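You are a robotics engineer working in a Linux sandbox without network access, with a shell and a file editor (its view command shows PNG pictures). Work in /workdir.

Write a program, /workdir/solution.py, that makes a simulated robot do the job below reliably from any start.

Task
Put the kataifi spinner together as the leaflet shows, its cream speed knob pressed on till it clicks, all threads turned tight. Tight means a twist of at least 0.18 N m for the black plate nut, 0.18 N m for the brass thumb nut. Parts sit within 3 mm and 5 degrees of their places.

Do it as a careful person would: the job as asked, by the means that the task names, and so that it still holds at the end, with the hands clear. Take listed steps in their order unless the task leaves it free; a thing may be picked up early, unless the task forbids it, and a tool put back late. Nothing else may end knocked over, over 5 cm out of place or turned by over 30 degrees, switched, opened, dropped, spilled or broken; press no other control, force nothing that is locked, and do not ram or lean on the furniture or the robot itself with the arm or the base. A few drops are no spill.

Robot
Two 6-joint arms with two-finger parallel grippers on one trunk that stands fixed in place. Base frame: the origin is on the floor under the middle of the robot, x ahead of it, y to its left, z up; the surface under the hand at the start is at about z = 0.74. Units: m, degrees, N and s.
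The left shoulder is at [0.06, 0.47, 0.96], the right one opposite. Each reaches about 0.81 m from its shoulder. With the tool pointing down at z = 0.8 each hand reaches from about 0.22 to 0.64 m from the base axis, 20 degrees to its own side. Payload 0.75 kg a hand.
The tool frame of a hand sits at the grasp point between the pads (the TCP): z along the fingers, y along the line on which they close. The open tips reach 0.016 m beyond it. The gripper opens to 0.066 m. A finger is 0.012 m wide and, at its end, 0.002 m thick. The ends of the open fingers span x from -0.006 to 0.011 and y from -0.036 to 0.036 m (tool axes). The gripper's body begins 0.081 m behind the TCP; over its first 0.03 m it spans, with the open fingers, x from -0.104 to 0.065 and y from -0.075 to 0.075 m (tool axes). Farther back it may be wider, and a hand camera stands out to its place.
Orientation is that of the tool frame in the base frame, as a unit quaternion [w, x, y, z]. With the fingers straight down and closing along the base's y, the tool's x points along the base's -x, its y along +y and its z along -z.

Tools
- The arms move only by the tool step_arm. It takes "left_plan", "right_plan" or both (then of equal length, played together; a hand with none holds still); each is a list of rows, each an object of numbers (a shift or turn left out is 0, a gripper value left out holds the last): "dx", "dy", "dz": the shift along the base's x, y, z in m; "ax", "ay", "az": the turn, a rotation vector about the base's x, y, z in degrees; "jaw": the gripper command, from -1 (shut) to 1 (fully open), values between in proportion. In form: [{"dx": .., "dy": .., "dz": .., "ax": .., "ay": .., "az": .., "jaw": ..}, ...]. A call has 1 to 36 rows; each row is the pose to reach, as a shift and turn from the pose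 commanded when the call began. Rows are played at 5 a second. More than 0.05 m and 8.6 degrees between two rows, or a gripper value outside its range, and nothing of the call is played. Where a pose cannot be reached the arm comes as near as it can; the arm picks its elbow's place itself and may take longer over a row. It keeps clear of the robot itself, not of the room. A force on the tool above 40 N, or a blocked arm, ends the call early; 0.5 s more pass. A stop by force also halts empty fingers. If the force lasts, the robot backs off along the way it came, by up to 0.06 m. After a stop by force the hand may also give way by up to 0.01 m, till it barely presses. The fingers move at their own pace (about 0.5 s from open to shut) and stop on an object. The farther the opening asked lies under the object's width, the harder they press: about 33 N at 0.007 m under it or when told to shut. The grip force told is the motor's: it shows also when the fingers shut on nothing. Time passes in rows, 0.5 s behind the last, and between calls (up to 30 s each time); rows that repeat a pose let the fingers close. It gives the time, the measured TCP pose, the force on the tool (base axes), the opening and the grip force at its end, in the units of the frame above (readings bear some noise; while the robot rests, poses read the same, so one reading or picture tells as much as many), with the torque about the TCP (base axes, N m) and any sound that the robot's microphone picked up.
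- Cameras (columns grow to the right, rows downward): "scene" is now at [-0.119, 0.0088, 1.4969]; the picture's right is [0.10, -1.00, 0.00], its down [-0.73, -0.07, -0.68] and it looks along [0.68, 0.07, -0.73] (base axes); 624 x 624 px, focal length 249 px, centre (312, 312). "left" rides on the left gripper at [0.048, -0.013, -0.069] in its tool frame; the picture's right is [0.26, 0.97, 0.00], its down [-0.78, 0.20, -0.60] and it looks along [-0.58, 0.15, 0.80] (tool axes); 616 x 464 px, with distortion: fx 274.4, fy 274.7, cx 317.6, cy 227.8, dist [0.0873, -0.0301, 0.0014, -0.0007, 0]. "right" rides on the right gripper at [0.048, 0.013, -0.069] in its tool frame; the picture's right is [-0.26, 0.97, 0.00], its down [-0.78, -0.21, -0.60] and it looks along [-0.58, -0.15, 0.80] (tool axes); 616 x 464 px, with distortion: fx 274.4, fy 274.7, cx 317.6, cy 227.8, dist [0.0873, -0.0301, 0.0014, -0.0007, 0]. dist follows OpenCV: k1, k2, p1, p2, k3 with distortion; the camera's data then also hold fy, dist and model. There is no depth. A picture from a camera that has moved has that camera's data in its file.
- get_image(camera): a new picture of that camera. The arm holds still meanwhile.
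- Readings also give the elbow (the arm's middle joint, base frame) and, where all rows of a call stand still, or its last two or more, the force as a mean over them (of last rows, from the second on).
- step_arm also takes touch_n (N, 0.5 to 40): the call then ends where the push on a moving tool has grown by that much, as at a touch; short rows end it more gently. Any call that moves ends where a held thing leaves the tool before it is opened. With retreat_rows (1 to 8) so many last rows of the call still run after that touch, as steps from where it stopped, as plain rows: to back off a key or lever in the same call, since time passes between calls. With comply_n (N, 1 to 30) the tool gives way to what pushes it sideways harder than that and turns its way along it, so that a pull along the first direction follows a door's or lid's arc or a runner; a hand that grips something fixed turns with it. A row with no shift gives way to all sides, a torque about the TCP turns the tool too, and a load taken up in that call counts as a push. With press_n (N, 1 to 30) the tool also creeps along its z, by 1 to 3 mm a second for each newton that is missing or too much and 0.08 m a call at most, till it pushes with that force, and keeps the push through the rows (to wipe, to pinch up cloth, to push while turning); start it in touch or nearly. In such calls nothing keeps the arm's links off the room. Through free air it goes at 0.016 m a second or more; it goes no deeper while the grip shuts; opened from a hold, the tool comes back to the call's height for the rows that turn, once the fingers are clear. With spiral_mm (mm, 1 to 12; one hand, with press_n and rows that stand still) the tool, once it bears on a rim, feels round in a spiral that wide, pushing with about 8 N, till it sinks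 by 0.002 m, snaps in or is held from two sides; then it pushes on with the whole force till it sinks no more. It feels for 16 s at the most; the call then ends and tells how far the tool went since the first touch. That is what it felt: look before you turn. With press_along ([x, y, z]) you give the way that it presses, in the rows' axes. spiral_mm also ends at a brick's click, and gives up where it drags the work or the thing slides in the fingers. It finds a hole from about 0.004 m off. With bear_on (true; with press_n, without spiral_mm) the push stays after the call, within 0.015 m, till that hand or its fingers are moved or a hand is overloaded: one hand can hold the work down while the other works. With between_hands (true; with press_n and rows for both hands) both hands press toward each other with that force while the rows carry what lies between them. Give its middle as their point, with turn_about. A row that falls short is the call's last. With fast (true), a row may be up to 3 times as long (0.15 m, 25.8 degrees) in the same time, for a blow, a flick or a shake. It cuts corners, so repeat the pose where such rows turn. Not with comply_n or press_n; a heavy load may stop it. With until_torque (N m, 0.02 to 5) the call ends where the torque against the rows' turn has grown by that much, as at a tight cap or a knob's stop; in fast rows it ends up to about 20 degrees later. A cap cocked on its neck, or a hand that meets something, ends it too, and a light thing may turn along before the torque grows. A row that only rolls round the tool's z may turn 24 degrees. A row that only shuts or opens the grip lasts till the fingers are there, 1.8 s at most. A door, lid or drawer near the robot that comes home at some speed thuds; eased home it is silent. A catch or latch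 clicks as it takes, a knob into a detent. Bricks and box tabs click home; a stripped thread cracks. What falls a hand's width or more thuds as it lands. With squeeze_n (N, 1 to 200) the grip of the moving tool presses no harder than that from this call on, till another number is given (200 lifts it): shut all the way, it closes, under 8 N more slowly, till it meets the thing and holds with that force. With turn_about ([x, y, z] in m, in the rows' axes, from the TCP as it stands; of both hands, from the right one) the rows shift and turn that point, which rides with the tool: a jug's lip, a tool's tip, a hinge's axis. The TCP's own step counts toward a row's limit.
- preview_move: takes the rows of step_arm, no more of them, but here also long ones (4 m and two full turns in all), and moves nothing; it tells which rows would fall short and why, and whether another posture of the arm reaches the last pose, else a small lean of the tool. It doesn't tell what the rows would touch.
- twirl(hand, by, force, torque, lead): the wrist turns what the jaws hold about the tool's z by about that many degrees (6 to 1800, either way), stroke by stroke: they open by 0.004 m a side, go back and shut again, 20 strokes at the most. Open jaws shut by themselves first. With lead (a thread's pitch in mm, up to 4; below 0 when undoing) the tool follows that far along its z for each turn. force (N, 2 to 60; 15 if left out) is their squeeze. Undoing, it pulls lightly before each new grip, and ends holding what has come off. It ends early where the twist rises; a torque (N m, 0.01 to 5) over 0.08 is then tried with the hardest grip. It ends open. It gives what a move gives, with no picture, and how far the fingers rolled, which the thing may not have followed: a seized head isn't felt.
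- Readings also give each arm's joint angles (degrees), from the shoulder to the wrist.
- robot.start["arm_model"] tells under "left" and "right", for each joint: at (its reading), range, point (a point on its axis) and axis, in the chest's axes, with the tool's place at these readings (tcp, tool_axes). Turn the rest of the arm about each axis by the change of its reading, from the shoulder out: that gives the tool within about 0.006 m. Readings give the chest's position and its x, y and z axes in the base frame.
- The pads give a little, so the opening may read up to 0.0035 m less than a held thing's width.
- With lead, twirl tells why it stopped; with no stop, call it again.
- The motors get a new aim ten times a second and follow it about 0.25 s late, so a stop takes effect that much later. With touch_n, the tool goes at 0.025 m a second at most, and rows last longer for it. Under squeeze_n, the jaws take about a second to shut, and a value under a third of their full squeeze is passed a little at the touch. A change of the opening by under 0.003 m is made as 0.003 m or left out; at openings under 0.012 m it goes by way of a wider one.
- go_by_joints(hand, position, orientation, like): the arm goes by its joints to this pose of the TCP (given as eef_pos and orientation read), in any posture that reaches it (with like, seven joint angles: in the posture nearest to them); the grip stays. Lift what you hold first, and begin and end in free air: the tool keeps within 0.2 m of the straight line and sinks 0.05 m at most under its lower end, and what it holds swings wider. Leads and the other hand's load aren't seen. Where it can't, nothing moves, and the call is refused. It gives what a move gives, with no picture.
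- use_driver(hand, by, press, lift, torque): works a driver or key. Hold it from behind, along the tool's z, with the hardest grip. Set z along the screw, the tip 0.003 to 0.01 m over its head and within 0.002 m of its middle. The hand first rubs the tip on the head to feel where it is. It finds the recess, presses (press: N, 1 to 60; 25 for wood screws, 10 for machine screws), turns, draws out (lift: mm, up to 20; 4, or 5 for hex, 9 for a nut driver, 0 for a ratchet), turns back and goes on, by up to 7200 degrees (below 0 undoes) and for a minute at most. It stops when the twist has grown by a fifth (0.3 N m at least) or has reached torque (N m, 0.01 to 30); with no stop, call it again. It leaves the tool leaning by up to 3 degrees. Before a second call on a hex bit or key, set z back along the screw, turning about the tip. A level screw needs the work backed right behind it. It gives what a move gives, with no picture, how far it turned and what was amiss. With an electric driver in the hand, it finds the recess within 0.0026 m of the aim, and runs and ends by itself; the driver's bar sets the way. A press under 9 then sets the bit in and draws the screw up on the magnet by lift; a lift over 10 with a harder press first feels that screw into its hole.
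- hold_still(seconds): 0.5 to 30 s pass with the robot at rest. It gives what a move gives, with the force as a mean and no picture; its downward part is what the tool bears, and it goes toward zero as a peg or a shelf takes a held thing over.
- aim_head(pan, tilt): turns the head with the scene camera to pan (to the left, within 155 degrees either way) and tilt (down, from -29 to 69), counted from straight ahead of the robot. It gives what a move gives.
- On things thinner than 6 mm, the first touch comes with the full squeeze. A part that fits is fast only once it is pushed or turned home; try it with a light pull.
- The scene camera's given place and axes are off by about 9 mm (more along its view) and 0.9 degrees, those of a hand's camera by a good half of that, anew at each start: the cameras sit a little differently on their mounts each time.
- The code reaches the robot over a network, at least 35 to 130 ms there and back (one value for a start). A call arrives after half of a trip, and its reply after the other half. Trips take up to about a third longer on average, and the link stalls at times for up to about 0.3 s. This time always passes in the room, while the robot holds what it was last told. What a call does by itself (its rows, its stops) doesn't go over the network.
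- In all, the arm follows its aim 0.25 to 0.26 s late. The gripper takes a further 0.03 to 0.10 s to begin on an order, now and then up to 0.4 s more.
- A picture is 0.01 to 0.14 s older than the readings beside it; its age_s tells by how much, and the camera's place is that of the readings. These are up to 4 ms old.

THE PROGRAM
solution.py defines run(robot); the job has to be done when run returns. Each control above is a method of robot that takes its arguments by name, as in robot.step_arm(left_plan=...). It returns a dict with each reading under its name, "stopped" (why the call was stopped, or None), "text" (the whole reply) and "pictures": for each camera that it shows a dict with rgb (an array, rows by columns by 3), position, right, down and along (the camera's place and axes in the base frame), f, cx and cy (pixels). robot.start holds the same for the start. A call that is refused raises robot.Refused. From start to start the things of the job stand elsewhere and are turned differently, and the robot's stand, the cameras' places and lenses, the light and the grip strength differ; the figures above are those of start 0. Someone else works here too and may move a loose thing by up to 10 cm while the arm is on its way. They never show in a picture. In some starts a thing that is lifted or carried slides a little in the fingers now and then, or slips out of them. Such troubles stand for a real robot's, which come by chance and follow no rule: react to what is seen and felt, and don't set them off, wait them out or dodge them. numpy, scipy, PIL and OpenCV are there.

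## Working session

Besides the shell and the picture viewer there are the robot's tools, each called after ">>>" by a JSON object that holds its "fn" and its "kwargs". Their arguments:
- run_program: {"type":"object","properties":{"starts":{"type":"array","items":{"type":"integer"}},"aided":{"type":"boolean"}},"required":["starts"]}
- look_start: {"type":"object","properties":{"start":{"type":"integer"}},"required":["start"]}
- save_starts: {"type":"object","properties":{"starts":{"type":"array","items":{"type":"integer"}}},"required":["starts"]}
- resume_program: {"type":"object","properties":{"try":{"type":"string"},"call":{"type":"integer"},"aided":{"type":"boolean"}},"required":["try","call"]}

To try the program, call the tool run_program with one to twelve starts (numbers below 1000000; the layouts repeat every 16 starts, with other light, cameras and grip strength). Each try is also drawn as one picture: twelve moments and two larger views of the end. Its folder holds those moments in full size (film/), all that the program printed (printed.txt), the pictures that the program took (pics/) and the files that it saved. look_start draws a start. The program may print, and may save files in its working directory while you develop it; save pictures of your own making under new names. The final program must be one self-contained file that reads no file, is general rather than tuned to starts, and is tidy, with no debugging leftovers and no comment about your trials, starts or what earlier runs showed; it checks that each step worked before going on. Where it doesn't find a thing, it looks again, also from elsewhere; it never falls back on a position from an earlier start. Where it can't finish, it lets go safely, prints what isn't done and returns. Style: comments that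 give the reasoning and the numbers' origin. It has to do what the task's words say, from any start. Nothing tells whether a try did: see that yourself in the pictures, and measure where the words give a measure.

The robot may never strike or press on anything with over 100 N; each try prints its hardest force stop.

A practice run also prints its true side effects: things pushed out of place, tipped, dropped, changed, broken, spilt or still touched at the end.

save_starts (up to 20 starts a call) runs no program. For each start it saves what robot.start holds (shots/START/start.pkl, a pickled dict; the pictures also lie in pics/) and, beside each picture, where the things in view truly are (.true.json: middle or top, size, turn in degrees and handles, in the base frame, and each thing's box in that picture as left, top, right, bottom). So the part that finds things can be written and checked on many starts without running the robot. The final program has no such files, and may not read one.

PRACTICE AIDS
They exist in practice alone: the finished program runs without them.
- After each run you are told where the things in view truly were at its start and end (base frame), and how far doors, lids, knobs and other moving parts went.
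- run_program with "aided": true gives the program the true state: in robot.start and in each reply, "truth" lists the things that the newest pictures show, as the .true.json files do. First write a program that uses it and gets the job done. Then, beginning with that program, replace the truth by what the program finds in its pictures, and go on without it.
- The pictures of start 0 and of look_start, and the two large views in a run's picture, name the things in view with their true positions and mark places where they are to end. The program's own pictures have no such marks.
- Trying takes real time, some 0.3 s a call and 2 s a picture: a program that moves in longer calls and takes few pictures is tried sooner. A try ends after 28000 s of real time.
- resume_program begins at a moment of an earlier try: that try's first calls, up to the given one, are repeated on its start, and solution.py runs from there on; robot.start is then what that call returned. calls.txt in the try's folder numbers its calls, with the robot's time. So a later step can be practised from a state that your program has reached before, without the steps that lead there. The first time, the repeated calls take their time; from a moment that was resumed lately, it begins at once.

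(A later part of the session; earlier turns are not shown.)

```bash
cd /workdir; ls; ls src dev | head -100; wc -l src/*.py solution.py
```

```text
dev
pics
runs
shots
solution.py
src
start0
v
dev:
S.py
armfit.py
basestat.py
boxcal.py
build.sh
bundle.py
cs.py
dbg.py
dev
drop.py
dropsum.sh
dry.py
e1.py
e2.py
e3.py
e4.py
e5.py
e6.py
ed.py
eng0.py
final.py
fing.py
fingfit.py
kin0.py
lib0.py
lib1.py
mock.py
mounts.pkl
ov.py
planv.py
resume.py
rp.py
runs
sheet.py
shots
slip.py
stats.py
steps.py
strokes.py
t.py
t10.py
t11.py
t12.py
t13.py
t14.py
t2.py
t20.py
t21.py
t22.py
t23.py
t24.py
t25.py
t26.py
t27.py
t28.py
t29.py
t3.py
t30.py
t31.py
t4.py
t5.py
t6.py
t7.py
t8.py
t9.py
v

src:
a_math.py
b_arm.py
c_shapes.py
d_vision.py
e_calib.py
f_parts.py
g_room.py
h_job.py
i_job.py
j_job.py
    94 src/a_math.py
   274 src/b_arm.py
   263 src/c_shapes.py
   251 src/d_vision.py
   143 src/e_calib.py
   242 src/f_parts.py
   292 src/g_room.py
   320 src/h_job.py
   452 src/i_job.py
   411 src/j_job.py
  2678 solution.py
  5420 total
```

```bash
cd /workdir; diff -r /tmp/src_031 src
```

```text
diff -r /tmp/src_031/b_arm.py src/b_arm.py
162a163,164
>             # Friction varies by less than a degree; a miss beyond that comes from touching something.
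>             self.edges = np.clip(self.edges, [-FRICTION - 1, FRICTION - 1], [-FRICTION + 1, FRICTION + 1])
diff -r /tmp/src_031/c_shapes.py src/c_shapes.py
114a115,121
>     def join(self, other, T):
>         """Takes in the edges and solids of another shape, which stands at T."""
>         directions = (other.edges[:, 3:12].reshape(-1, 3) @ T[:3, :3].T).reshape(-1, 9)
>         self.edges = np.r_[self.edges, np.c_[apply(T, other.edges[:, :3]), directions, other.edges[:, 12]]]
>         self.colours = np.r_[self.colours, other.colours]
>         self.solids += placed(other.solids, T)
> 
diff -r /tmp/src_031/h_job.py src/h_job.py
9c9
< DECKS = {"base": BASE_TOP, "plate": 6, "rack": RACK_TOP, "bar": 10}  # level tops, in mm
---
> DECKS = {"base": BASE_TOP, "plate": 6, "rack": RACK_TOP, "bar": 10, "hopper": 14, "lid": 10}  # level tops, in mm
12a13
> STILL = [1.5, 1.5, 0.6], [0.1, 0.1, 0.5]  # mm and degrees by which views of the unmoved base differ
171c172,173
<         for under in [part for part in self.parts if part.kind in DECKS]:
---
>         # The hopper's walls can be mistaken for steel parts, which are all used by the time that it is fitted.
>         for under in [part for part in self.parts if part.kind in DECKS and (part.kind != "hopper" or part.fitted)]:
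194a197,220
>     def sighting(self, parts, view, hiding):
>         """A sighting of the base and of parts that are home on it, as one shape."""
>         shape = Shape()
>         for part in parts:
>             shape.join(part.shape, flat(*np.array(part.berth.seat) * MM, yaw_of(inv(self.base.pose) @ part.pose))
>                        if part.fitted else np.eye(4))
>         hiding = list(hiding) + [solid for other in self.parts if other not in parts for solid in other.solids]
>         return [(shape, view, view.camera, hiding)]
> 
>     def find_spinner(self, view, hiding):
>         """Fits all that is built so far to a view, searching farther the worse it fits; None if it cannot tell."""
>         base = self.base
>         built = [part for part in self.parts if part.fast and part.kind in (*LONG, "plate", "sleeve")]
>         sighting = self.sighting([base] + built, view, hiding)
>         fit = Fit(base.pose, resting_spread(base, *STILL), sighting, (8, 5, 3, 2))
>         for enough, shifts in ((0.65, (-0.008, 0, 0.008)), (0.35, np.arange(-0.1, 0.11, 0.02))):
>             if fit.total >= 30 and fit.share < enough:
>                 guesses = [pose([x, y, 0]) @ base.pose for x in shifts for y in shifts]
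>                 other = best_fit(guesses, resting_spread(base, [12, 12, 0.6], [0.1, 0.1, 8]), sighting, (20, 12, 6, 3, 2))
>                 dbg("      wider", round(fit.share, 2), fit.total, round(other.share, 2), other.total)
>                 if other.share > max(0.5, fit.share + 0.12) and other.count >= 30:
>                     fit = other
>         return fit if fit.total >= 30 and fit.share >= 0.35 else None
> 
198,201c224,228
<         sighting = [(base.shape, view, view.camera, self.hiding(base) + list(hiding))]
<         fit = Fit(base.pose, resting_spread(base, [1.5, 1.5, 0.6], [0.1, 0.1, 0.5]), sighting, (8, 5, 3, 2))
<         dbg("   base", view.index, round(fit.share, 2), fit.total, mmdeg(change(inv(base.pose) @ fit.pose)))
<         if fit.total < 30:
---
>         own = Fit(base.pose, resting_spread(base, *STILL), self.sighting([base], view, hiding), (8, 5, 3, 2))
>         dbg("   base", view.index, round(own.share, 2), own.total, mmdeg(change(inv(base.pose) @ own.pose)))
>         # Its own edges are the surest, but in the end the parts on it hide most of them.
>         fit = own if own.total >= 30 and own.share >= 0.55 else self.find_spinner(view, hiding)
>         if fit is None:
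203,209d229
<         if fit.share < 0.35:
<             shifts = np.stack(np.meshgrid(*[np.arange(-0.1, 0.11, 0.02)] * 2, [0]), -1).reshape(-1, 3)
<             spread = resting_spread(base, [12, 12, 0.6], [0.1, 0.1, 8])
<             fit = max((Fit(pose(shift) @ base.pose, spread, sighting, (20, 12, 6, 3, 2)) for shift in shifts),
<                       key=lambda fit: fit.count)
<             if fit.share < 0.5 or fit.count < 30:
<                 return base.pose
211,213c231,233
<         # At the posts, good views scatter by up to 2 mm and poor ones by 4; within that they are averaged.
<         moved = norm(seen[:2]) + max(POSTS) * MM * abs(seen[5]) > (2 if fit.share > 0.7 else 4.5) * MM
<         dbg("   BASE MOVED") if moved else None
---
>         # At the posts, good views scatter by up to 2 mm and others by 4; within that they are averaged.
>         moved = norm(seen[:2]) + max(POSTS) * MM * abs(seen[5]) > (2 if fit is own and fit.share > 0.7 else 4) * MM
>         dbg("   BASE MOVED", mmdeg(seen)) if moved else None
217c237
<         return fit.pose
---
>         return fit.pose if fit is own else base.pose
diff -r /tmp/src_031/i_job.py src/i_job.py
75a76,79
>     def find_base(self, hand):
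>         """Looks at the base itself, of which a view of a part on it may show too little to tell a shift."""
>         self.follow_base(self.look_at(hand, self.base, 25))
> 
304a309,310
>             if slant == 22 and not found:
>                 self.find_base(hand)
369c375
<                 self.follow_base(self.look_at(hand, self.base, 25))  # the part may have hidden a shift
---
>                 self.find_base(hand)
diff -r /tmp/src_031/j_job.py src/j_job.py
259a260
>         self.find_base(hand)  # which stands loose, and may have turned along
333c334,335
<         """Looks whether a missing part has slipped out of the fingers onto one of its seats."""
---
>         """Looks whether a missing part has slipped out of the fingers onto one of these seats."""
>         lost = list(self.lost)
341c343
<         self.lost = []
---
>         self.lost = lost
347a350
>             self.find_seated([seat for seat in seats if norm(seat.pose[:2, 3] - self.lost).min() < 0.03])
```

```bash
cd /workdir; cat src/a_math.py src/b_arm.py
```

```text
"""Puts the kataifi spinner together, in the order of its leaflet.

The arms are soft and lie degrees off their readings, so the program first calibrates them
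and their cameras on the spinner's base, and maps the table. Each part is then looked at
from close by, gripped, measured in the hand, lowered on its seat by feel and seen to be
home; the nuts are turned to a torque, and the knob is pressed until it clicks. What has
been moved, has slipped or has fallen over is searched for and taken anew.
"""

import collections
import contextlib
import functools

import cv2
import numpy as np
from scipy.linalg import block_diag
from scipy.sparse.csgraph import dijkstra
from scipy.spatial import ConvexHull
from scipy.spatial.transform import Rotation

cv2.setNumThreads(1)

# ----------------------------------------------------------------------------
# Poses. Lengths are in metres and angles in degrees; a pose is a 4 x 4 matrix.
# ----------------------------------------------------------------------------

MM = 0.001
X, Y, Z = np.eye(3)


def unit(v):
    return v / (np.linalg.norm(v, axis=-1, keepdims=True) + 1e-15)


def norm(v):
    return np.linalg.norm(v, axis=-1)


def turn(vector):
    """The rotation matrix of a rotation vector."""
    return cv2.Rodrigues(np.radians(np.asarray(vector, float)))[0]


def turn_vector(R):
    return Rotation.from_matrix(R).as_rotvec(degrees=True)


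def pose(p=(0, 0, 0), R=np.eye(3)):
    T = np.eye(4)
    T[:3, :3], T[:3, 3] = R, p
    return T


def spin(vector):
    return pose(R=turn(vector))


def nudge(x):
    """The pose of a small change: a shift and a rotation vector in radians."""
    return pose(x[:3], turn(np.degrees(x[3:])))


def change(T):
    """The inverse of nudge."""
    return np.r_[T[:3, 3], np.radians(turn_vector(T[:3, :3]))]


def inv(T):
    return pose(-T[:3, :3].T @ T[:3, 3], T[:3, :3].T)


def apply(T, points):
    return np.asarray(points) @ T[:3, :3].T + T[:3, 3]


def raised(T, height):
    return pose(height * Z) @ T


def flat(x, y, z, yaw=0.0):
    return pose([x, y, z], turn(yaw * Z))


def yaw_of(T):
    return np.degrees(np.arctan2(T[1, 0], T[0, 0]))


def angle(u, v):
    return np.degrees(np.arccos(np.clip(unit(u) @ unit(v), -1, 1)))


def sigmoid(x):
    return 1 / (1 + np.exp(-np.clip(x, -30, 30)))


# ----------------------------------------------------------------------------
# The arms. The link lengths are those of robot.start["arm_model"]. The six
# joints here are: waist, shoulder, elbow, forearm roll, wrist pitch, hand roll.
# ----------------------------------------------------------------------------

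SIDE = {"left": 1, "right": -1}
UPPER_ARM = np.array([0.06, 0, 0.3])
FOREARM = 0.3
HAND = 0.1998
FULL_OPENING = 0.066

# The joints' ranges, less room for the reading errors. The elbow stays bent and
# the wrist pitched, because a straight joint loses a direction of movement.
JOINT_LOW = np.array([-100, -70, 32, -160, 16, -163])
JOINT_HIGH = np.array([100, 65, 160, 160, 116, 163])

# A joint starts to move once its command leads it by FRICTION degrees, and it
# hangs SAG degrees under its command for each N m of weight that it bears.
FRICTION = np.array([0.25, 0.6, 0.55, 0.15, 0.15, 0.15])
SAG = np.array([0, 0.115, 0.125, 0.3, 0.3, 0])


def shoulder(hand):
    return np.array([0.06, 0.47 * SIDE[hand], 0.96])


def chain(hand, q):
    """A point on each joint's axis, the axes, and the tool's pose."""
    R, axes = np.eye(3), []
    for k, (a, axis) in enumerate(zip(q, (Z, Y, Y, Z, Y, Z))):
        axes.append(R @ axis)
        R = R @ turn(a * axis)
        if k == 1:
            elbow = shoulder(hand) + R @ UPPER_ARM
    wrist = elbow + FOREARM * axes[3]
    points = [shoulder(hand)] * 2 + [elbow] + [wrist] * 3
    return np.array(points), np.array(axes), pose(wrist + HAND * R[:, 2], R)


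def forward(hand, q):
    return chain(hand, q)[2]


def jacobian(hand, q):
    """The tool's shift (m) and turn (radians) for one degree of each joint."""
    points, axes, T = chain(hand, q)
    return np.radians(np.r_[np.cross(axes, T[:3, 3] - points).T, axes.T])


def inverse(hand, T):
    """The joints for one tool pose or a stack of them; NaN where out of reach."""
    w = T[..., :3, 3] - HAND * T[..., :3, 2] - shoulder(hand)
    upper, crook = norm(UPPER_ARM), np.arctan2(UPPER_ARM[0], UPPER_ARM[2])
    with np.errstate(invalid="ignore"):
        bend = np.arccos((norm(w) ** 2 - upper**2 - FOREARM**2) / (2 * upper * FOREARM))
    waist = np.arctan2(w[..., 1], w[..., 0])
    pitch = np.arctan2(norm(w[..., :2]), w[..., 2])
    pitch -= np.arctan2(FOREARM * np.sin(bend), upper + FOREARM * np.cos(bend))
    c, s, cp, sp = np.cos(waist), np.sin(waist), np.cos(pitch + bend), np.sin(pitch + bend)
    rows = [[c * cp, s * cp, -sp], [-s, c, 0 * c], [c * sp, s * sp, cp]]
    M = np.stack([np.stack(r, -1) for r in rows], -2) @ T[..., :3, :3]
    wrist = [np.arctan2(M[..., 1, 2], M[..., 0, 2]), np.arccos(np.clip(M[..., 2, 2], -1, 1)),
             np.arctan2(M[..., 2, 1], -M[..., 2, 0])]
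    return np.degrees(np.stack([waist, pitch - crook, bend + crook] + wrist, -1))


def weight_torques(hand, q, load):
    """The torques on the joints of the links' weight and of a load; the masses (kg) are estimates."""
    points, axes, T = chain(hand, q)
    _, base, elbow, wrist = points[:4]
    masses = [(0.8, base + 0.7 * (elbow - base), 2), (0.87, elbow + 0.55 * (wrist - elbow), 3),
              (1.1, wrist + 0.09 * T[:3, 2], 5), (load, T[:3, 3], 5)]
    torques = np.zeros((4, 6))
    for torque, (mass, centre, n) in zip(torques, masses):
        torque[:n] = (np.cross(centre - points[:n], -9.81 * mass * Z) * axes[:n]).sum(1)
    return torques[:3].sum(0), torques[3]


def shoulder_torque(q, load):
    """The same sum for the shoulder alone, for many postures at once."""
    pitch, bend, roll, wrist = np.moveaxis(np.radians(q[..., 1:5]), -1, 0)
    upper = UPPER_ARM[2] * np.sin(pitch) + UPPER_ARM[0] * np.cos(pitch)
    fore = np.sin(pitch + bend)
    hand = fore * np.cos(wrist) + np.cos(pitch + bend) * np.sin(wrist) * np.cos(roll)
    return 9.81 * ((2.53 + load) * upper + (1.58 + load) * FOREARM * fore + (0.099 + load * HAND) * hand)


class Trouble(Exception):
    """A step did not work as planned."""


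class Arm:
    """Moves one arm. Its methods speak of true joints: the readings plus the offsets."""

    def __init__(self, link, hand):
        self.link, self.hand = link, hand
        self.offsets = np.zeros(6)
        self.root = np.eye(4)  # how the whole arm stands off its drawn place
        self.edges = np.array([-FRICTION, FRICTION])  # the lead needed to go down, up
        self.command = None  # the commanded pose, where it is known
        self.load = 0
        self.signs = np.array([-SIDE[hand], 1, 1, -SIDE[hand], 1, -SIDE[hand]])

    def reading(self, name):
        return self.link.readings[f"{self.hand}_{name}"]

    def read_joints(self, T=None):
        """The joint readings, refined by the tool's pose, which is told more finely."""
        q = self.signs * np.array(self.reading("joint angles"))[[0, 1, 3, 4, 5, 6]]
        if T is None:
            R = Rotation.from_quat(np.roll(self.reading("orientation"), -1)).as_matrix()
            T = pose(self.reading("eef_pos"), R)
        F = forward(self.hand, q)
        miss = np.r_[T[:3, 3] - F[:3, 3], np.radians(turn_vector(T[:3, :3] @ F[:3, :3].T))]
        weight = 1 / np.repeat([0.05 * MM, np.radians(0.035)], 3)
        J = jacobian(self.hand, q) * weight[:, None]
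        return q + np.linalg.solve(J.T @ J + np.eye(6) / 0.05**2, J.T @ (miss * weight))

    @property
    def joints(self):
        return self.read_joints() + self.offsets

    @property
    def tool(self):
        return self.forward(self.joints)

    @property
    def opening(self):
        return self.reading("opening")

    def forward(self, q):
        return self.root @ forward(self.hand, q)

    def inverse(self, T):
        return inverse(self.hand, inv(self.root) @ T)

    def aim_for(self, q, way):
        """The joint command that brings the arm to q, coming from q - way."""
        share = np.clip(way / 0.06, -1, 1) / 2 + 0.5
        lead = self.edges[0] * (1 - share) + self.edges[1] * share
        own, carried = (SAG * torque for torque in weight_torques(self.hand, q, self.load))
        lead += 0.45 * np.abs(carried) * (2 * share - 1)  # a load adds to the friction, too
        return q - self.offsets - own - carried + lead

    def send(self, aim):
        """One short move by go_by_joints, which is absolute and steadier than rows."""
        T = forward(self.hand, aim)
        quaternion = np.roll(Rotation.from_matrix(T[:3, :3]).as_quat(), 1)
        reply = self.link.call("go_by_joints", hand=self.hand, position=T[:3, 3].tolist(),
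                               orientation=quaternion.tolist(),
                               like=np.insert(aim * self.signs, 2, 0).tolist())
        self.command = None if reply["stopped"] else T
        return reply

    def step(self, q, learn=True):
        """A short move to q. In free air, what it misses by corrects the next one."""
        way = q - self.joints
        reply = self.send(self.aim_for(q, way))
        if learn:
            miss = np.clip(q - self.joints, -0.5, 0.5) * (np.abs(way) > 0.04)
            self.edges += miss * np.where([way < 0, way > 0], 0.55, 0.15)
            # Friction varies by less than a degree; a miss beyond that comes from touching something.
            self.edges = np.clip(self.edges, [-FRICTION - 1, FRICTION - 1], [-FRICTION + 1, FRICTION + 1])
        return reply

    def play(self, aims, **options):
        """Plays joint commands as rows of step_arm; tells why it was stopped, if it was."""
        if self.command is None:
            self.send(self.aim_for(self.joints, np.zeros(6)))
        poses = [forward(self.hand, aim) for aim in aims]
        while poses:
            start = self.command
            if start is None:
                return "the arm did not come to rest"
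            turns = [turn_vector(T[:3, :3] @ start[:3, :3].T) for T in poses[:36]]
            # A rotation vector is unique only under half a turn.
            n = next((k for k, t in enumerate(turns) if norm(t) > 150), len(turns))
            rows = [dict(zip(("dx", "dy", "dz", "ax", "ay", "az"), np.r_[(T - start)[:3, 3], t].tolist()))
                    for T, t in zip(poses[:n], turns)]
            reply = self.link.call("step_arm", **{f"{self.hand}_plan": rows}, **options)
            self.command, poses = poses[n - 1], poses[n:]
            if reply["stopped"] or "out of reach" in reply["text"]:
                self.command = None
                return reply["stopped"] or "a pose was out of reach"
        return None

    def follow(self, path, pace=1.0, **options):
        """Goes through the true joints in path, at this share of the rows' top speed."""
        here, aims = self.joints, []
        last = forward(self.hand, self.aim_for(here, np.zeros(6)))
        for q in path:
            n = int(np.ceil(max(np.abs(q - here).max() / 10 / max(pace, 1), 1)))
            while True:
                leg = [self.aim_for(here + (q - here) * k / n, (q - here) / n) for k in range(1, n + 1)]
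                poses = [last] + [forward(self.hand, aim) for aim in leg]
                # A row may be 50 mm and 8.6 degrees long; the first also takes up the friction.
                size = max(max(norm((B - A)[:3, 3]) / 0.04, norm(turn_vector(B[:3, :3] @ A[:3, :3].T)) / 7.5)
                           for A, B in zip(poses, poses[1:]))
                if size <= pace or n > 200:
                    break
                n = max(n + 1, int(n * min(size / pace, 2)))
            aims, here, last = aims + leg, q, poses[-1]
        if self.command is not None:
            first = forward(self.hand, aims[0])
            gap = change(inv(self.command) @ first)
            if max(norm(gap[:3]) / 0.049, np.degrees(norm(gap[3:])) / 8.5) > (3 if pace > 1 else 1):
                self.command = None
        return self.play(aims, **options, **({"fast": True} if pace > 1 else {}))

    def slide(self, T, pace=0.35, learn=True):
        """Takes the tool along a straight line to T, to within about a millimetre."""
        here = self.tool
        way = change(inv(here) @ T)
        n = int(max(norm(way[:3]) / 0.012, np.degrees(norm(way[3:])) / 6)) + 1
        path = self.inverse(np.array([here @ nudge(way * k / n) for k in range(1, n + 1)]))
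        if np.isnan(path).any():
            raise Trouble("a place is out of reach")
        stopped = self.follow(path, pace) if n > 1 else self.step(path[-1], learn)["stopped"]
        if stopped:
            raise Trouble(stopped)

    def descend(self, T, sideways, points=np.zeros((1, 3))):
        """Comes down on T in short steps, each of which corrects the next, until the points (in
        the tool's frame) are less than sideways off. The joints' friction is the same only
        while they keep their direction, so after a miss it starts anew from above."""
        for attempt in range(5):
            if attempt or not 0.008 < (self.tool - T)[2, 3] < 0.018:
                self.slide(raised(T, 0.014))
            for height in (9 * MM, 6 * MM, 3 * MM, 0):
                if (self.tool - T)[2, 3] > height + 1 * MM:
                    self.slide(raised(T, height))
            if norm((apply(self.tool, points) - apply(T, points))[:, :2]).max() < sideways * (1 + 0.2 * attempt):
                return

    def downward(self):
        """The direction in the readings' axes in which the tool truly goes straight down."""
        T = forward(self.hand, self.read_joints())
        moved = [self.forward(inverse(self.hand, pose(MM * axis) @ T) + self.offsets) for axis in (X, Y, Z)]
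        return unit(np.linalg.solve((np.array(moved) - self.tool)[:, :3, 3].T, -Z))

    def press(self, force, way=0, firm=False, **options):
        """Creeps straight down, by way at least if nothing stops it, until it pushes with this force."""
        self.command, along = None, self.downward()
        if firm:  # the soft joints give way aslant, so for a straight push the command has to go aslant, too
            J = jacobian(self.hand, self.read_joints())[:3]
            slanted = unit(J @ (SAG * (J.T @ along)))
            force, along = force * slanted @ along, slanted
        # It creeps about 3 mm in a row's time, and the first rows only take up the joints' friction.
        plan = {f"{self.hand}_plan": [{}] * min(int(way / 0.003) + 6, 36)}
        return self.link.call("step_arm", **plan, press_n=float(force), press_along=along.tolist(), **options)

    def set_opening(self, width):
        jaw = float(np.clip(2 * width / FULL_OPENING - 1, -1, 1))
        if self.link.call("step_arm", **{f"{self.hand}_plan": [{"jaw": jaw}]})["stopped"]:
            self.command = None


class Link:
    """The robot, with the newest readings and all that the microphone has heard."""

    def __init__(self, robot):
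        self.robot, self.readings, self.heard = robot, robot.start, []

    def call(self, name, **arguments):
        try:
            reply = getattr(self.robot, name)(**arguments)
        except self.robot.Refused as refusal:
            raise Trouble(f"{name} was refused: {refusal}") from None
        if "left_eef_pos" in reply:
            self.readings = reply
            self.heard += str(reply.get("heard", "")).replace(",", " ").split()
        return reply
```

```bash
cd /workdir; cat src/h_job.py
```

```text
# ----------------------------------------------------------------------------
# The hands at the bench: getting about, and keeping track of what lies where.
# ----------------------------------------------------------------------------

PARKED = np.array([15, -25, 115, 0, 85, 0])  # the left arm's joints; the right one's mirror them
MIRROR = np.array([-1, 1, 1, -1, 1, -1])
DECKS = {"base": BASE_TOP, "plate": 6, "rack": RACK_TOP, "bar": 10, "hopper": 14, "lid": 10}  # level tops, in mm
# A nozzle can also hang on the rack's edge, with its shank against the side.
RACK_RIM = [(x, y) for x in range(-114, 115, 3) for y in (-28.5, 28.5)]
RACK_RIM += [(x, y) for x in (-120, 120) for y in range(-24, 25, 3)]
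STILL = [1.5, 1.5, 0.6], [0.1, 0.1, 0.5]  # mm and degrees by which views of the unmoved base differ
SHARP = 4  # the sharpness at which a nozzle is found surely: as from 0.5 m straight above


class Hand:
    def __init__(self, link, name):
        self.name, self.arm = name, Arm(link, name)
        self.eye = Eye(self.arm)
        self.parked = PARKED * (MIRROR if name == "right" else 1)
        self.held = self.in_hand = self.source = None  # a part, its pose in the tool, its last berth
        self.width = 0  # of what is held, in mm

    def hold(self, part):
        self.held, self.arm.load = part, LOADS.get(part.kind, 0) if part else 0

    def skin(self):
        points = np.concatenate(gripper_skin(self.name, round(self.arm.opening, 3)))
        return np.r_[points, apply(self.in_hand, self.held.shape.skin)] if self.held else points


class Bench:
    def __init__(self, robot):
        self.link = Link(robot)
        self.hands = [Hand(self.link, name) for name in SIDE]
        self.rng = np.random.default_rng(0)
        self.base = None
        self.parts = []  # all that is known and not in a hand, the base and the rack too
        self.lost = []  # where parts were last known that have gone from there
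        self.rack_home = None  # where the rack has to go back to, once it was taken up
        self.surveyed = False

    def obstacles(self, without=None):
        things = [(ROBOT, np.eye(4))]
        if self.surveyed:
            things.append((LEAFLET, self.leaflet))
        else:  # the leaflet stands somewhere close behind the base, and anything may lie anywhere
            place = pose(self.base.pose[:3, 3])
            things.append((leaflet_shape(300), pose(0.135 * X) @ place))
            things.append((Shape().block([-300, -800, 0], [300, 800, 160]), place))
        return Obstacles(things + [(part.shape, part.pose) for part in self.parts if part is not without])

    def hiding(self, part):
        return [solid for other in self.parts if other is not part for solid in other.solids]

    def loose(self, kind):
        return [part for part in self.parts if part.kind == kind and not part.fitted]

    def travel(self, hand, goal):
        """Takes a hand through free air to these joints, the other hand out of its way."""
        for other in self.hands:
            if other is not hand and np.abs(other.arm.joints - other.parked)[:3].max() > 5:
                self.go(other, other.parked)
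        self.go(hand, goal)

    def go(self, hand, goal):
        route = plan_route(hand.arm, goal, self.obstacles(), hand.skin(), self.rng)
        stopped = hand.arm.follow(route, 0.6 if hand.held else 1) or hand.arm.step(goal, learn=False)["stopped"]
        if stopped:
            raise Trouble(stopped)

    def look_from(self, hand, q, tools, costs):
        """A picture from the cheapest of these vantages that is clear; None if none is."""
        obstacles, points = self.obstacles(), hand.skin()
        for k in np.argsort(costs)[:200]:
            if obstacles.clearance(tools[k], points)[0] > 0.02:
                self.travel(hand, q[k])
                return hand.eye.look()
        return None

    def calibrate(self):
        """Finds the base, and by it the cameras' and the arms' errors; returns the views."""
        pictures = self.link.robot.start["pictures"]
        scene = View(pictures["scene"])
        # The base stands crosswise, somewhere between the two arms.
        guess = inv(scene.camera) @ flat(0.5, 0, TABLE, -90)
        seen = scene.camera @ cover_teal(scene, guess, spread_of([100, 50, 1], [0.1, 0.1, 8]), self.rng)
        self.base = Part("base", flat(*seen[:2, 3], TABLE, yaw_of(seen)))
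        self.parts = [self.base]
        first = [hand.eye.look(pictures[hand.name]) for hand in self.hands]
        for hand, view in zip(self.hands, first):
            hand.arm.set_opening(0.04)
            if not hand.eye.find_mount([view, hand.eye.look()]):
                raise Trouble(f"the {hand.name} camera does not show its fingers")
            hand.arm.set_opening(FULL_OPENING)
        self.calibration = Calibration([hand.eye for hand in self.hands])
        self.calibration.add_thing(self.base)
        views = []
        for hand in self.hands:
            taken, found = [], 0
            while found < 6 and len(taken) < 10:
                q, tools = vantages(hand.eye, self.base.pose[:3, 3] + 0.05 * Z, (0.26, 0.33), (0, 15, 30, 45))
                costs = 0.35 * norm((q - (hand.arm.joints if taken else hand.parked)) * EFFORT)
                if taken:  # postures unlike the earlier ones tell the joints' errors apart
                    costs -= np.min([norm((q - t) * [2, 1.5, 1, 0.6, 1, 0.5]) for t in taken], 0)
                view = self.look_from(hand, q, tools, costs)
                if view is None:
                    break
                views.append(view)
                taken.append(hand.arm.joints)
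                found += self.calibration.add_base_view(view, self.rng)
            if found < 3:
                raise Trouble("the base is not to be found")
            hand.eye.wood = wood_in(views[-len(taken):])
        self.calibration.refine(views, (8, 4), [BASE_BOX])
        self.calibration.refine(views, (3, 2))
        return views

    def scan(self, views, low, high, sharp=SHARP):
        """Adds pictures to views until they show this part of the table sharply."""
        cells = np.stack(np.meshgrid(*(np.arange(a, b, 0.02) for a, b in zip(low, high)), [TABLE + 0.01]), -1)
        cells, solids = cells.reshape(-1, 3), self.hiding(None)
        cells = cells[~crosses(cells.mean(0) + 50 * Z, cells + 0.02 * Z, solids)]

        def missed(view, cells):
            return cells[(sharpness(view, cells) < sharp) | crosses(view.camera[:3, 3], cells, solids)]

        for view in views:
            cells = missed(view, cells)
        for hand in sorted(self.hands, key=lambda h: norm(h.arm.tool[:2, 3] - (low + high) / 2)):
            hand.arm.set_opening(FULL_OPENING)
            pattern = hand.eye.look()
            for _ in range(3 + sharp):
                near = cells[SIDE[hand.name] * cells[:, 1] > -0.06]
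                if len(near) < 4:
                    break
                height = min(0.32, 0.7 / np.sqrt(sharp))
                targets = near[self.rng.permutation(len(near))[:8]]
                q, tools = map(np.concatenate, zip(*(vantages(hand.eye, t, [height], (0, 20)) for t in targets)))
                gains = np.array([(sharpness(pattern, near, T) > 1.1 * sharp).sum() for T in tools @ hand.eye.mount])
                if gains.max(initial=0) < 4:
                    break
                costs = 0.001 * norm((q - hand.arm.joints) * EFFORT) - gains / gains.max()
                view = self.look_from(hand, q, tools, costs)
                if view is None:
                    break
                views.append(view)
                cells = missed(view, cells)

    def table(self):
        """The corners of the table's part that the arms reach."""
        middle = self.base.pose[:2, 3]
        return middle - [0.28, 0.58], middle + [0.2, 0.58]

    def missing(self, kind):
        return COUNTS.get(kind, 1) - sum(part.kind == kind for part in self.parts)

    def find(self, views, low, high):
        """Adds to the known parts those that are missing and show in these views."""
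        for kind in RESTS:
            if kind == "thumb nut":  # before a nozzle's head is mistaken for one
                self.find_racked(views, [(x, 0) for x in RACK_HOLES])
            if self.missing(kind) > 0:
                self.parts += find_parts(kind, self.missing(kind), views, self.parts,
                                         low - 0.06, high + 0.06, fallen=self.surveyed)
        if self.missing("nozzle") > 0:
            self.find_racked(views, RACK_RIM)

    def find_fallen(self, views):
        """Adds the missing parts that have come to rest on top of others."""
        # The hopper's walls can be mistaken for steel parts, which are all used by the time that it is fitted.
        for under in [part for part in self.parts if part.kind in DECKS and (part.kind != "hopper" or part.fitted)]:
            floor, skin = under.pose[2, 3] + DECKS[under.kind] * MM, apply(under.pose, under.shape.skin)
            for kind in RESTS:
                if self.missing(kind) > 0:
                    found = find_parts(kind, self.missing(kind), views, self.parts,
                                       skin.min(0)[:2] - 0.03, skin.max(0)[:2] + 0.03, floor)
                    self.parts += [part for part in found if crosses(part.middle, [part.middle - Z], under.solids)[0]]

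    def lose(self, part):
        dbg("   LOST", part.kind, part.middle)
        self.parts.remove(part)
        self.lost.append(part.middle[:2])

    def recheck(self, views):
        """Follows the loose parts that these views show well, and gives up those that are gone."""
        for part in [part for part in self.parts[1:] if not part.fitted]:
            # A worth of 2.5 is that of a full view from 0.4 m above.
            fit = fit_part(part, views, self.hiding(part), 4, 4, least=2.5)
            if fit and fit.total >= 20 and fit.share < 0.25:
                dbg("   recheck", [v.index for v in views], part.kind, fit.share, fit.total)
                self.lose(part)
            elif fit and fit.share > 0.5:
                part.pose = levelled(fit.pose, part.pose)

    def sighting(self, parts, view, hiding):
        """A sighting of the base and of parts that are home on it, as one shape."""
        shape = Shape()
        for part in parts:
            shape.join(part.shape, flat(*np.array(part.berth.seat) * MM, yaw_of(inv(self.base.pose) @ part.pose))
                       if part.fitted else np.eye(4))
        hiding = list(hiding) + [solid for other in self.parts if other not in parts for solid in other.solids]
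        return [(shape, view, view.camera, hiding)]

    def find_spinner(self, view, hiding):
        """Fits all that is built so far to a view, searching farther the worse it fits; None if it cannot tell."""
        base = self.base
        built = [part for part in self.parts if part.fast and part.kind in (*LONG, "plate", "sleeve")]
        sighting = self.sighting([base] + built, view, hiding)
        fit = Fit(base.pose, resting_spread(base, *STILL), sighting, (8, 5, 3, 2))
        for enough, shifts in ((0.65, (-0.008, 0, 0.008)), (0.35, np.arange(-0.1, 0.11, 0.02))):
            if fit.total >= 30 and fit.share < enough:
                guesses = [pose([x, y, 0]) @ base.pose for x in shifts for y in shifts]
                other = best_fit(guesses, resting_spread(base, [12, 12, 0.6], [0.1, 0.1, 8]), sighting, (20, 12, 6, 3, 2))
                dbg("      wider", round(fit.share, 2), fit.total, round(other.share, 2), other.total)
                if other.share > max(0.5, fit.share + 0.12) and other.count >= 30:
                    fit = other
        return fit if fit.total >= 30 and fit.share >= 0.35 else None

    def follow_base(self, view, hiding=()):
        """Takes note if the base has been shifted; returns its pose as this view has it."""
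        base = self.base
        own = Fit(base.pose, resting_spread(base, *STILL), self.sighting([base], view, hiding), (8, 5, 3, 2))
        dbg("   base", view.index, round(own.share, 2), own.total, mmdeg(change(inv(base.pose) @ own.pose)))
        # Its own edges are the surest, but in the end the parts on it hide most of them.
        fit = own if own.total >= 30 and own.share >= 0.55 else self.find_spinner(view, hiding)
        if fit is None:
            return base.pose
        seen = change(inv(base.pose) @ levelled(fit.pose, base.pose))
        # At the posts, good views scatter by up to 2 mm and others by 4; within that they are averaged.
        moved = norm(seen[:2]) + max(POSTS) * MM * abs(seen[5]) > (2 if fit is own and fit.share > 0.7 else 4) * MM
        dbg("   BASE MOVED", mmdeg(seen)) if moved else None
        before, base.pose = base.pose, base.pose @ nudge(seen * (1 if moved else 0.25))
        for part in [part for part in self.parts if part.fitted]:
            part.pose = base.pose @ inv(before) @ part.pose
        return fit.pose if fit is own else base.pose

    def find_racked(self, views, places):
        """Adds the nozzles that hang by their heads at these places on the rack."""
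        for rack in self.loose("rack"):
            parts = [Part("nozzle", rack.pose @ pose(np.array([x, y, RACK_TOP - NOZZLE_NECK]) * MM)) for x, y in places]
            brass = np.array([colour_at(views, "brass", part.top - 3 * MM * Z, 6 * MM) for part in parts])
            for part in [parts[k] for k in np.argsort(-brass) if brass[k] > 0.4]:
                if self.missing("nozzle") > 0 and not any(overlap(part, other) for other in self.loose("nozzle")):
                    fit = fit_part(part, views, self.hiding(part), 2)
                    dbg("   racked", part.middle, fit and (round(fit.share, 2), fit.total, mmdeg(change(inv(part.pose) @ fit.pose))))
                    if fit and fit.share > 0.4:
                        part.pose = levelled(fit.pose, part.pose)
                        self.parts.append(part)

    def survey(self):
        views = self.calibrate()
        self.scan(views, *self.table())
        self.find(views, *self.table())
        # The larger parts pin the calibration down at the sides of the table, too.
        for part in self.parts:
            if part.kind in ("rack", "plate", "bar", "hopper", "lid", "hub", "sleeve"):
                part.pose = flat(*part.pose[:2, 3], TABLE, yaw_of(part.pose))
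                self.calibration.add_thing(part)
        self.calibration.refine(views, (6, 4, 3, 2, 2))
        # The base is the same both ways round but for the knob's shaft, in its steel washer.
        teal = [colour_at(views, "teal", apply(self.base.pose, np.array([k * SHAFT[0], k * SHAFT[1], 53]) * MM), 6 * MM)
                for k in (1, -1)]
        if teal[0] > teal[1]:
            self.base.pose = self.base.pose @ spin(180 * Z)
        self.find_leaflet(views)
        self.note_clutter(views)
        self.surveyed = True

    def find_leaflet(self, views):
        """The leaflet's foot: the stretch of its width, behind the base, at which the wood ends."""
        x, y = self.base.pose[:2, 3]
        xs, ys = x + np.arange(0.11, 0.27, 0.005), y + np.arange(-0.37, 0.37, 0.005)
        wood = plan_view(views, "wood", xs, ys, TABLE)[0]
        cells = np.stack(np.meshgrid(xs, ys, [TABLE], indexing="ij"), -1)[:, :, 0]

        def contrast(T):
            behind, aside, _ = np.moveaxis(apply(inv(T), cells), -1, 0)
            outside, near = np.maximum(-behind, np.abs(aside) - LEAFLET_HALF * MM), behind < 0.04
            return wood[near & (outside > 0) & (outside < 0.015)].mean() - wood[near & (outside < 0)].mean()

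        feet = [flat(x + a, y + b, TABLE, yaw) for a in np.arange(0.13, 0.22, 0.008)
                for b in np.arange(-0.12, 0.121, 0.01) for yaw in range(-9, 10, 3)]
        self.leaflet = pose(-0.01 * X) @ max(feet, key=contrast)  # with 10 mm to spare

    def note_clutter(self, views):
        """Maps how far each cell of the table is from its edges and from things that are not the job's."""
        low, high = self.table()
        xs, ys = (np.arange(a, b, 0.01) for a, b in zip(low - 0.06, high + 0.08))
        wood, seen = plan_view(views, "wood", xs, ys, TABLE)
        self.cells = np.stack(np.meshgrid(xs, ys, [TABLE], indexing="ij"), -1)[:, :, 0]
        bare = (wood * seen > 0.5) & (self.cells[..., 0] > low[0])
        for part in self.parts:  # seen aslant, a part hides the table out to half its height
            skin = apply(part.pose, part.shape.skin)
            N, d = hull(skin[:, :2])
            bare |= (self.cells[..., :2] @ N.T - d).max(-1) < 0.015 + 0.5 * np.ptp(skin[:, 2])
        bare[[0, 1, -1]], bare[:, [0, -1]] = False, False
        self.room = 0.01 * cv2.distanceTransform(bare.astype(np.uint8), cv2.DIST_L2, 3)

    def room_around(self, poses, points):
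        """For each pose, the least of that room at the points that it carries."""
        carried = points @ poses[:, :3, :3].transpose(0, 2, 1) + poses[:, None, :3, 3]
        index = ((carried - self.cells[0, 0]) / 0.01).round()
        i, j = (np.clip(index[..., k], 0, n - 1).astype(int) for k, n in enumerate(self.room.shape))
        return self.room[i, j].min(1)

    def clear_spots(self, part, yaws, margin):
        """Poses on the bare table at which a part keeps margin from all the others."""
        rest = RESTS[part.kind][0][2]
        cells = self.cells[::2, ::2].reshape(-1, 3)
        poses = np.array([flat(*cell, yaw) @ rest for cell in cells for yaw in yaws])
        skin = part.shape.skin[apply(rest, part.shape.skin)[:, 2] < 0.007]
        poses = poses[self.room_around(poses, skin) > min(margin + 0.005, 0.025)]
        if not len(poses):
            return poses
        others = self.obstacles(without=part)
        if self.rack_home is not None:
            others.groups += Obstacles([(SHAPES["rack"], self.rack_home)]).groups
        return poses[others.clearance(raised(poses, 5 * MM), skin, margin, table=False) >= margin]
```

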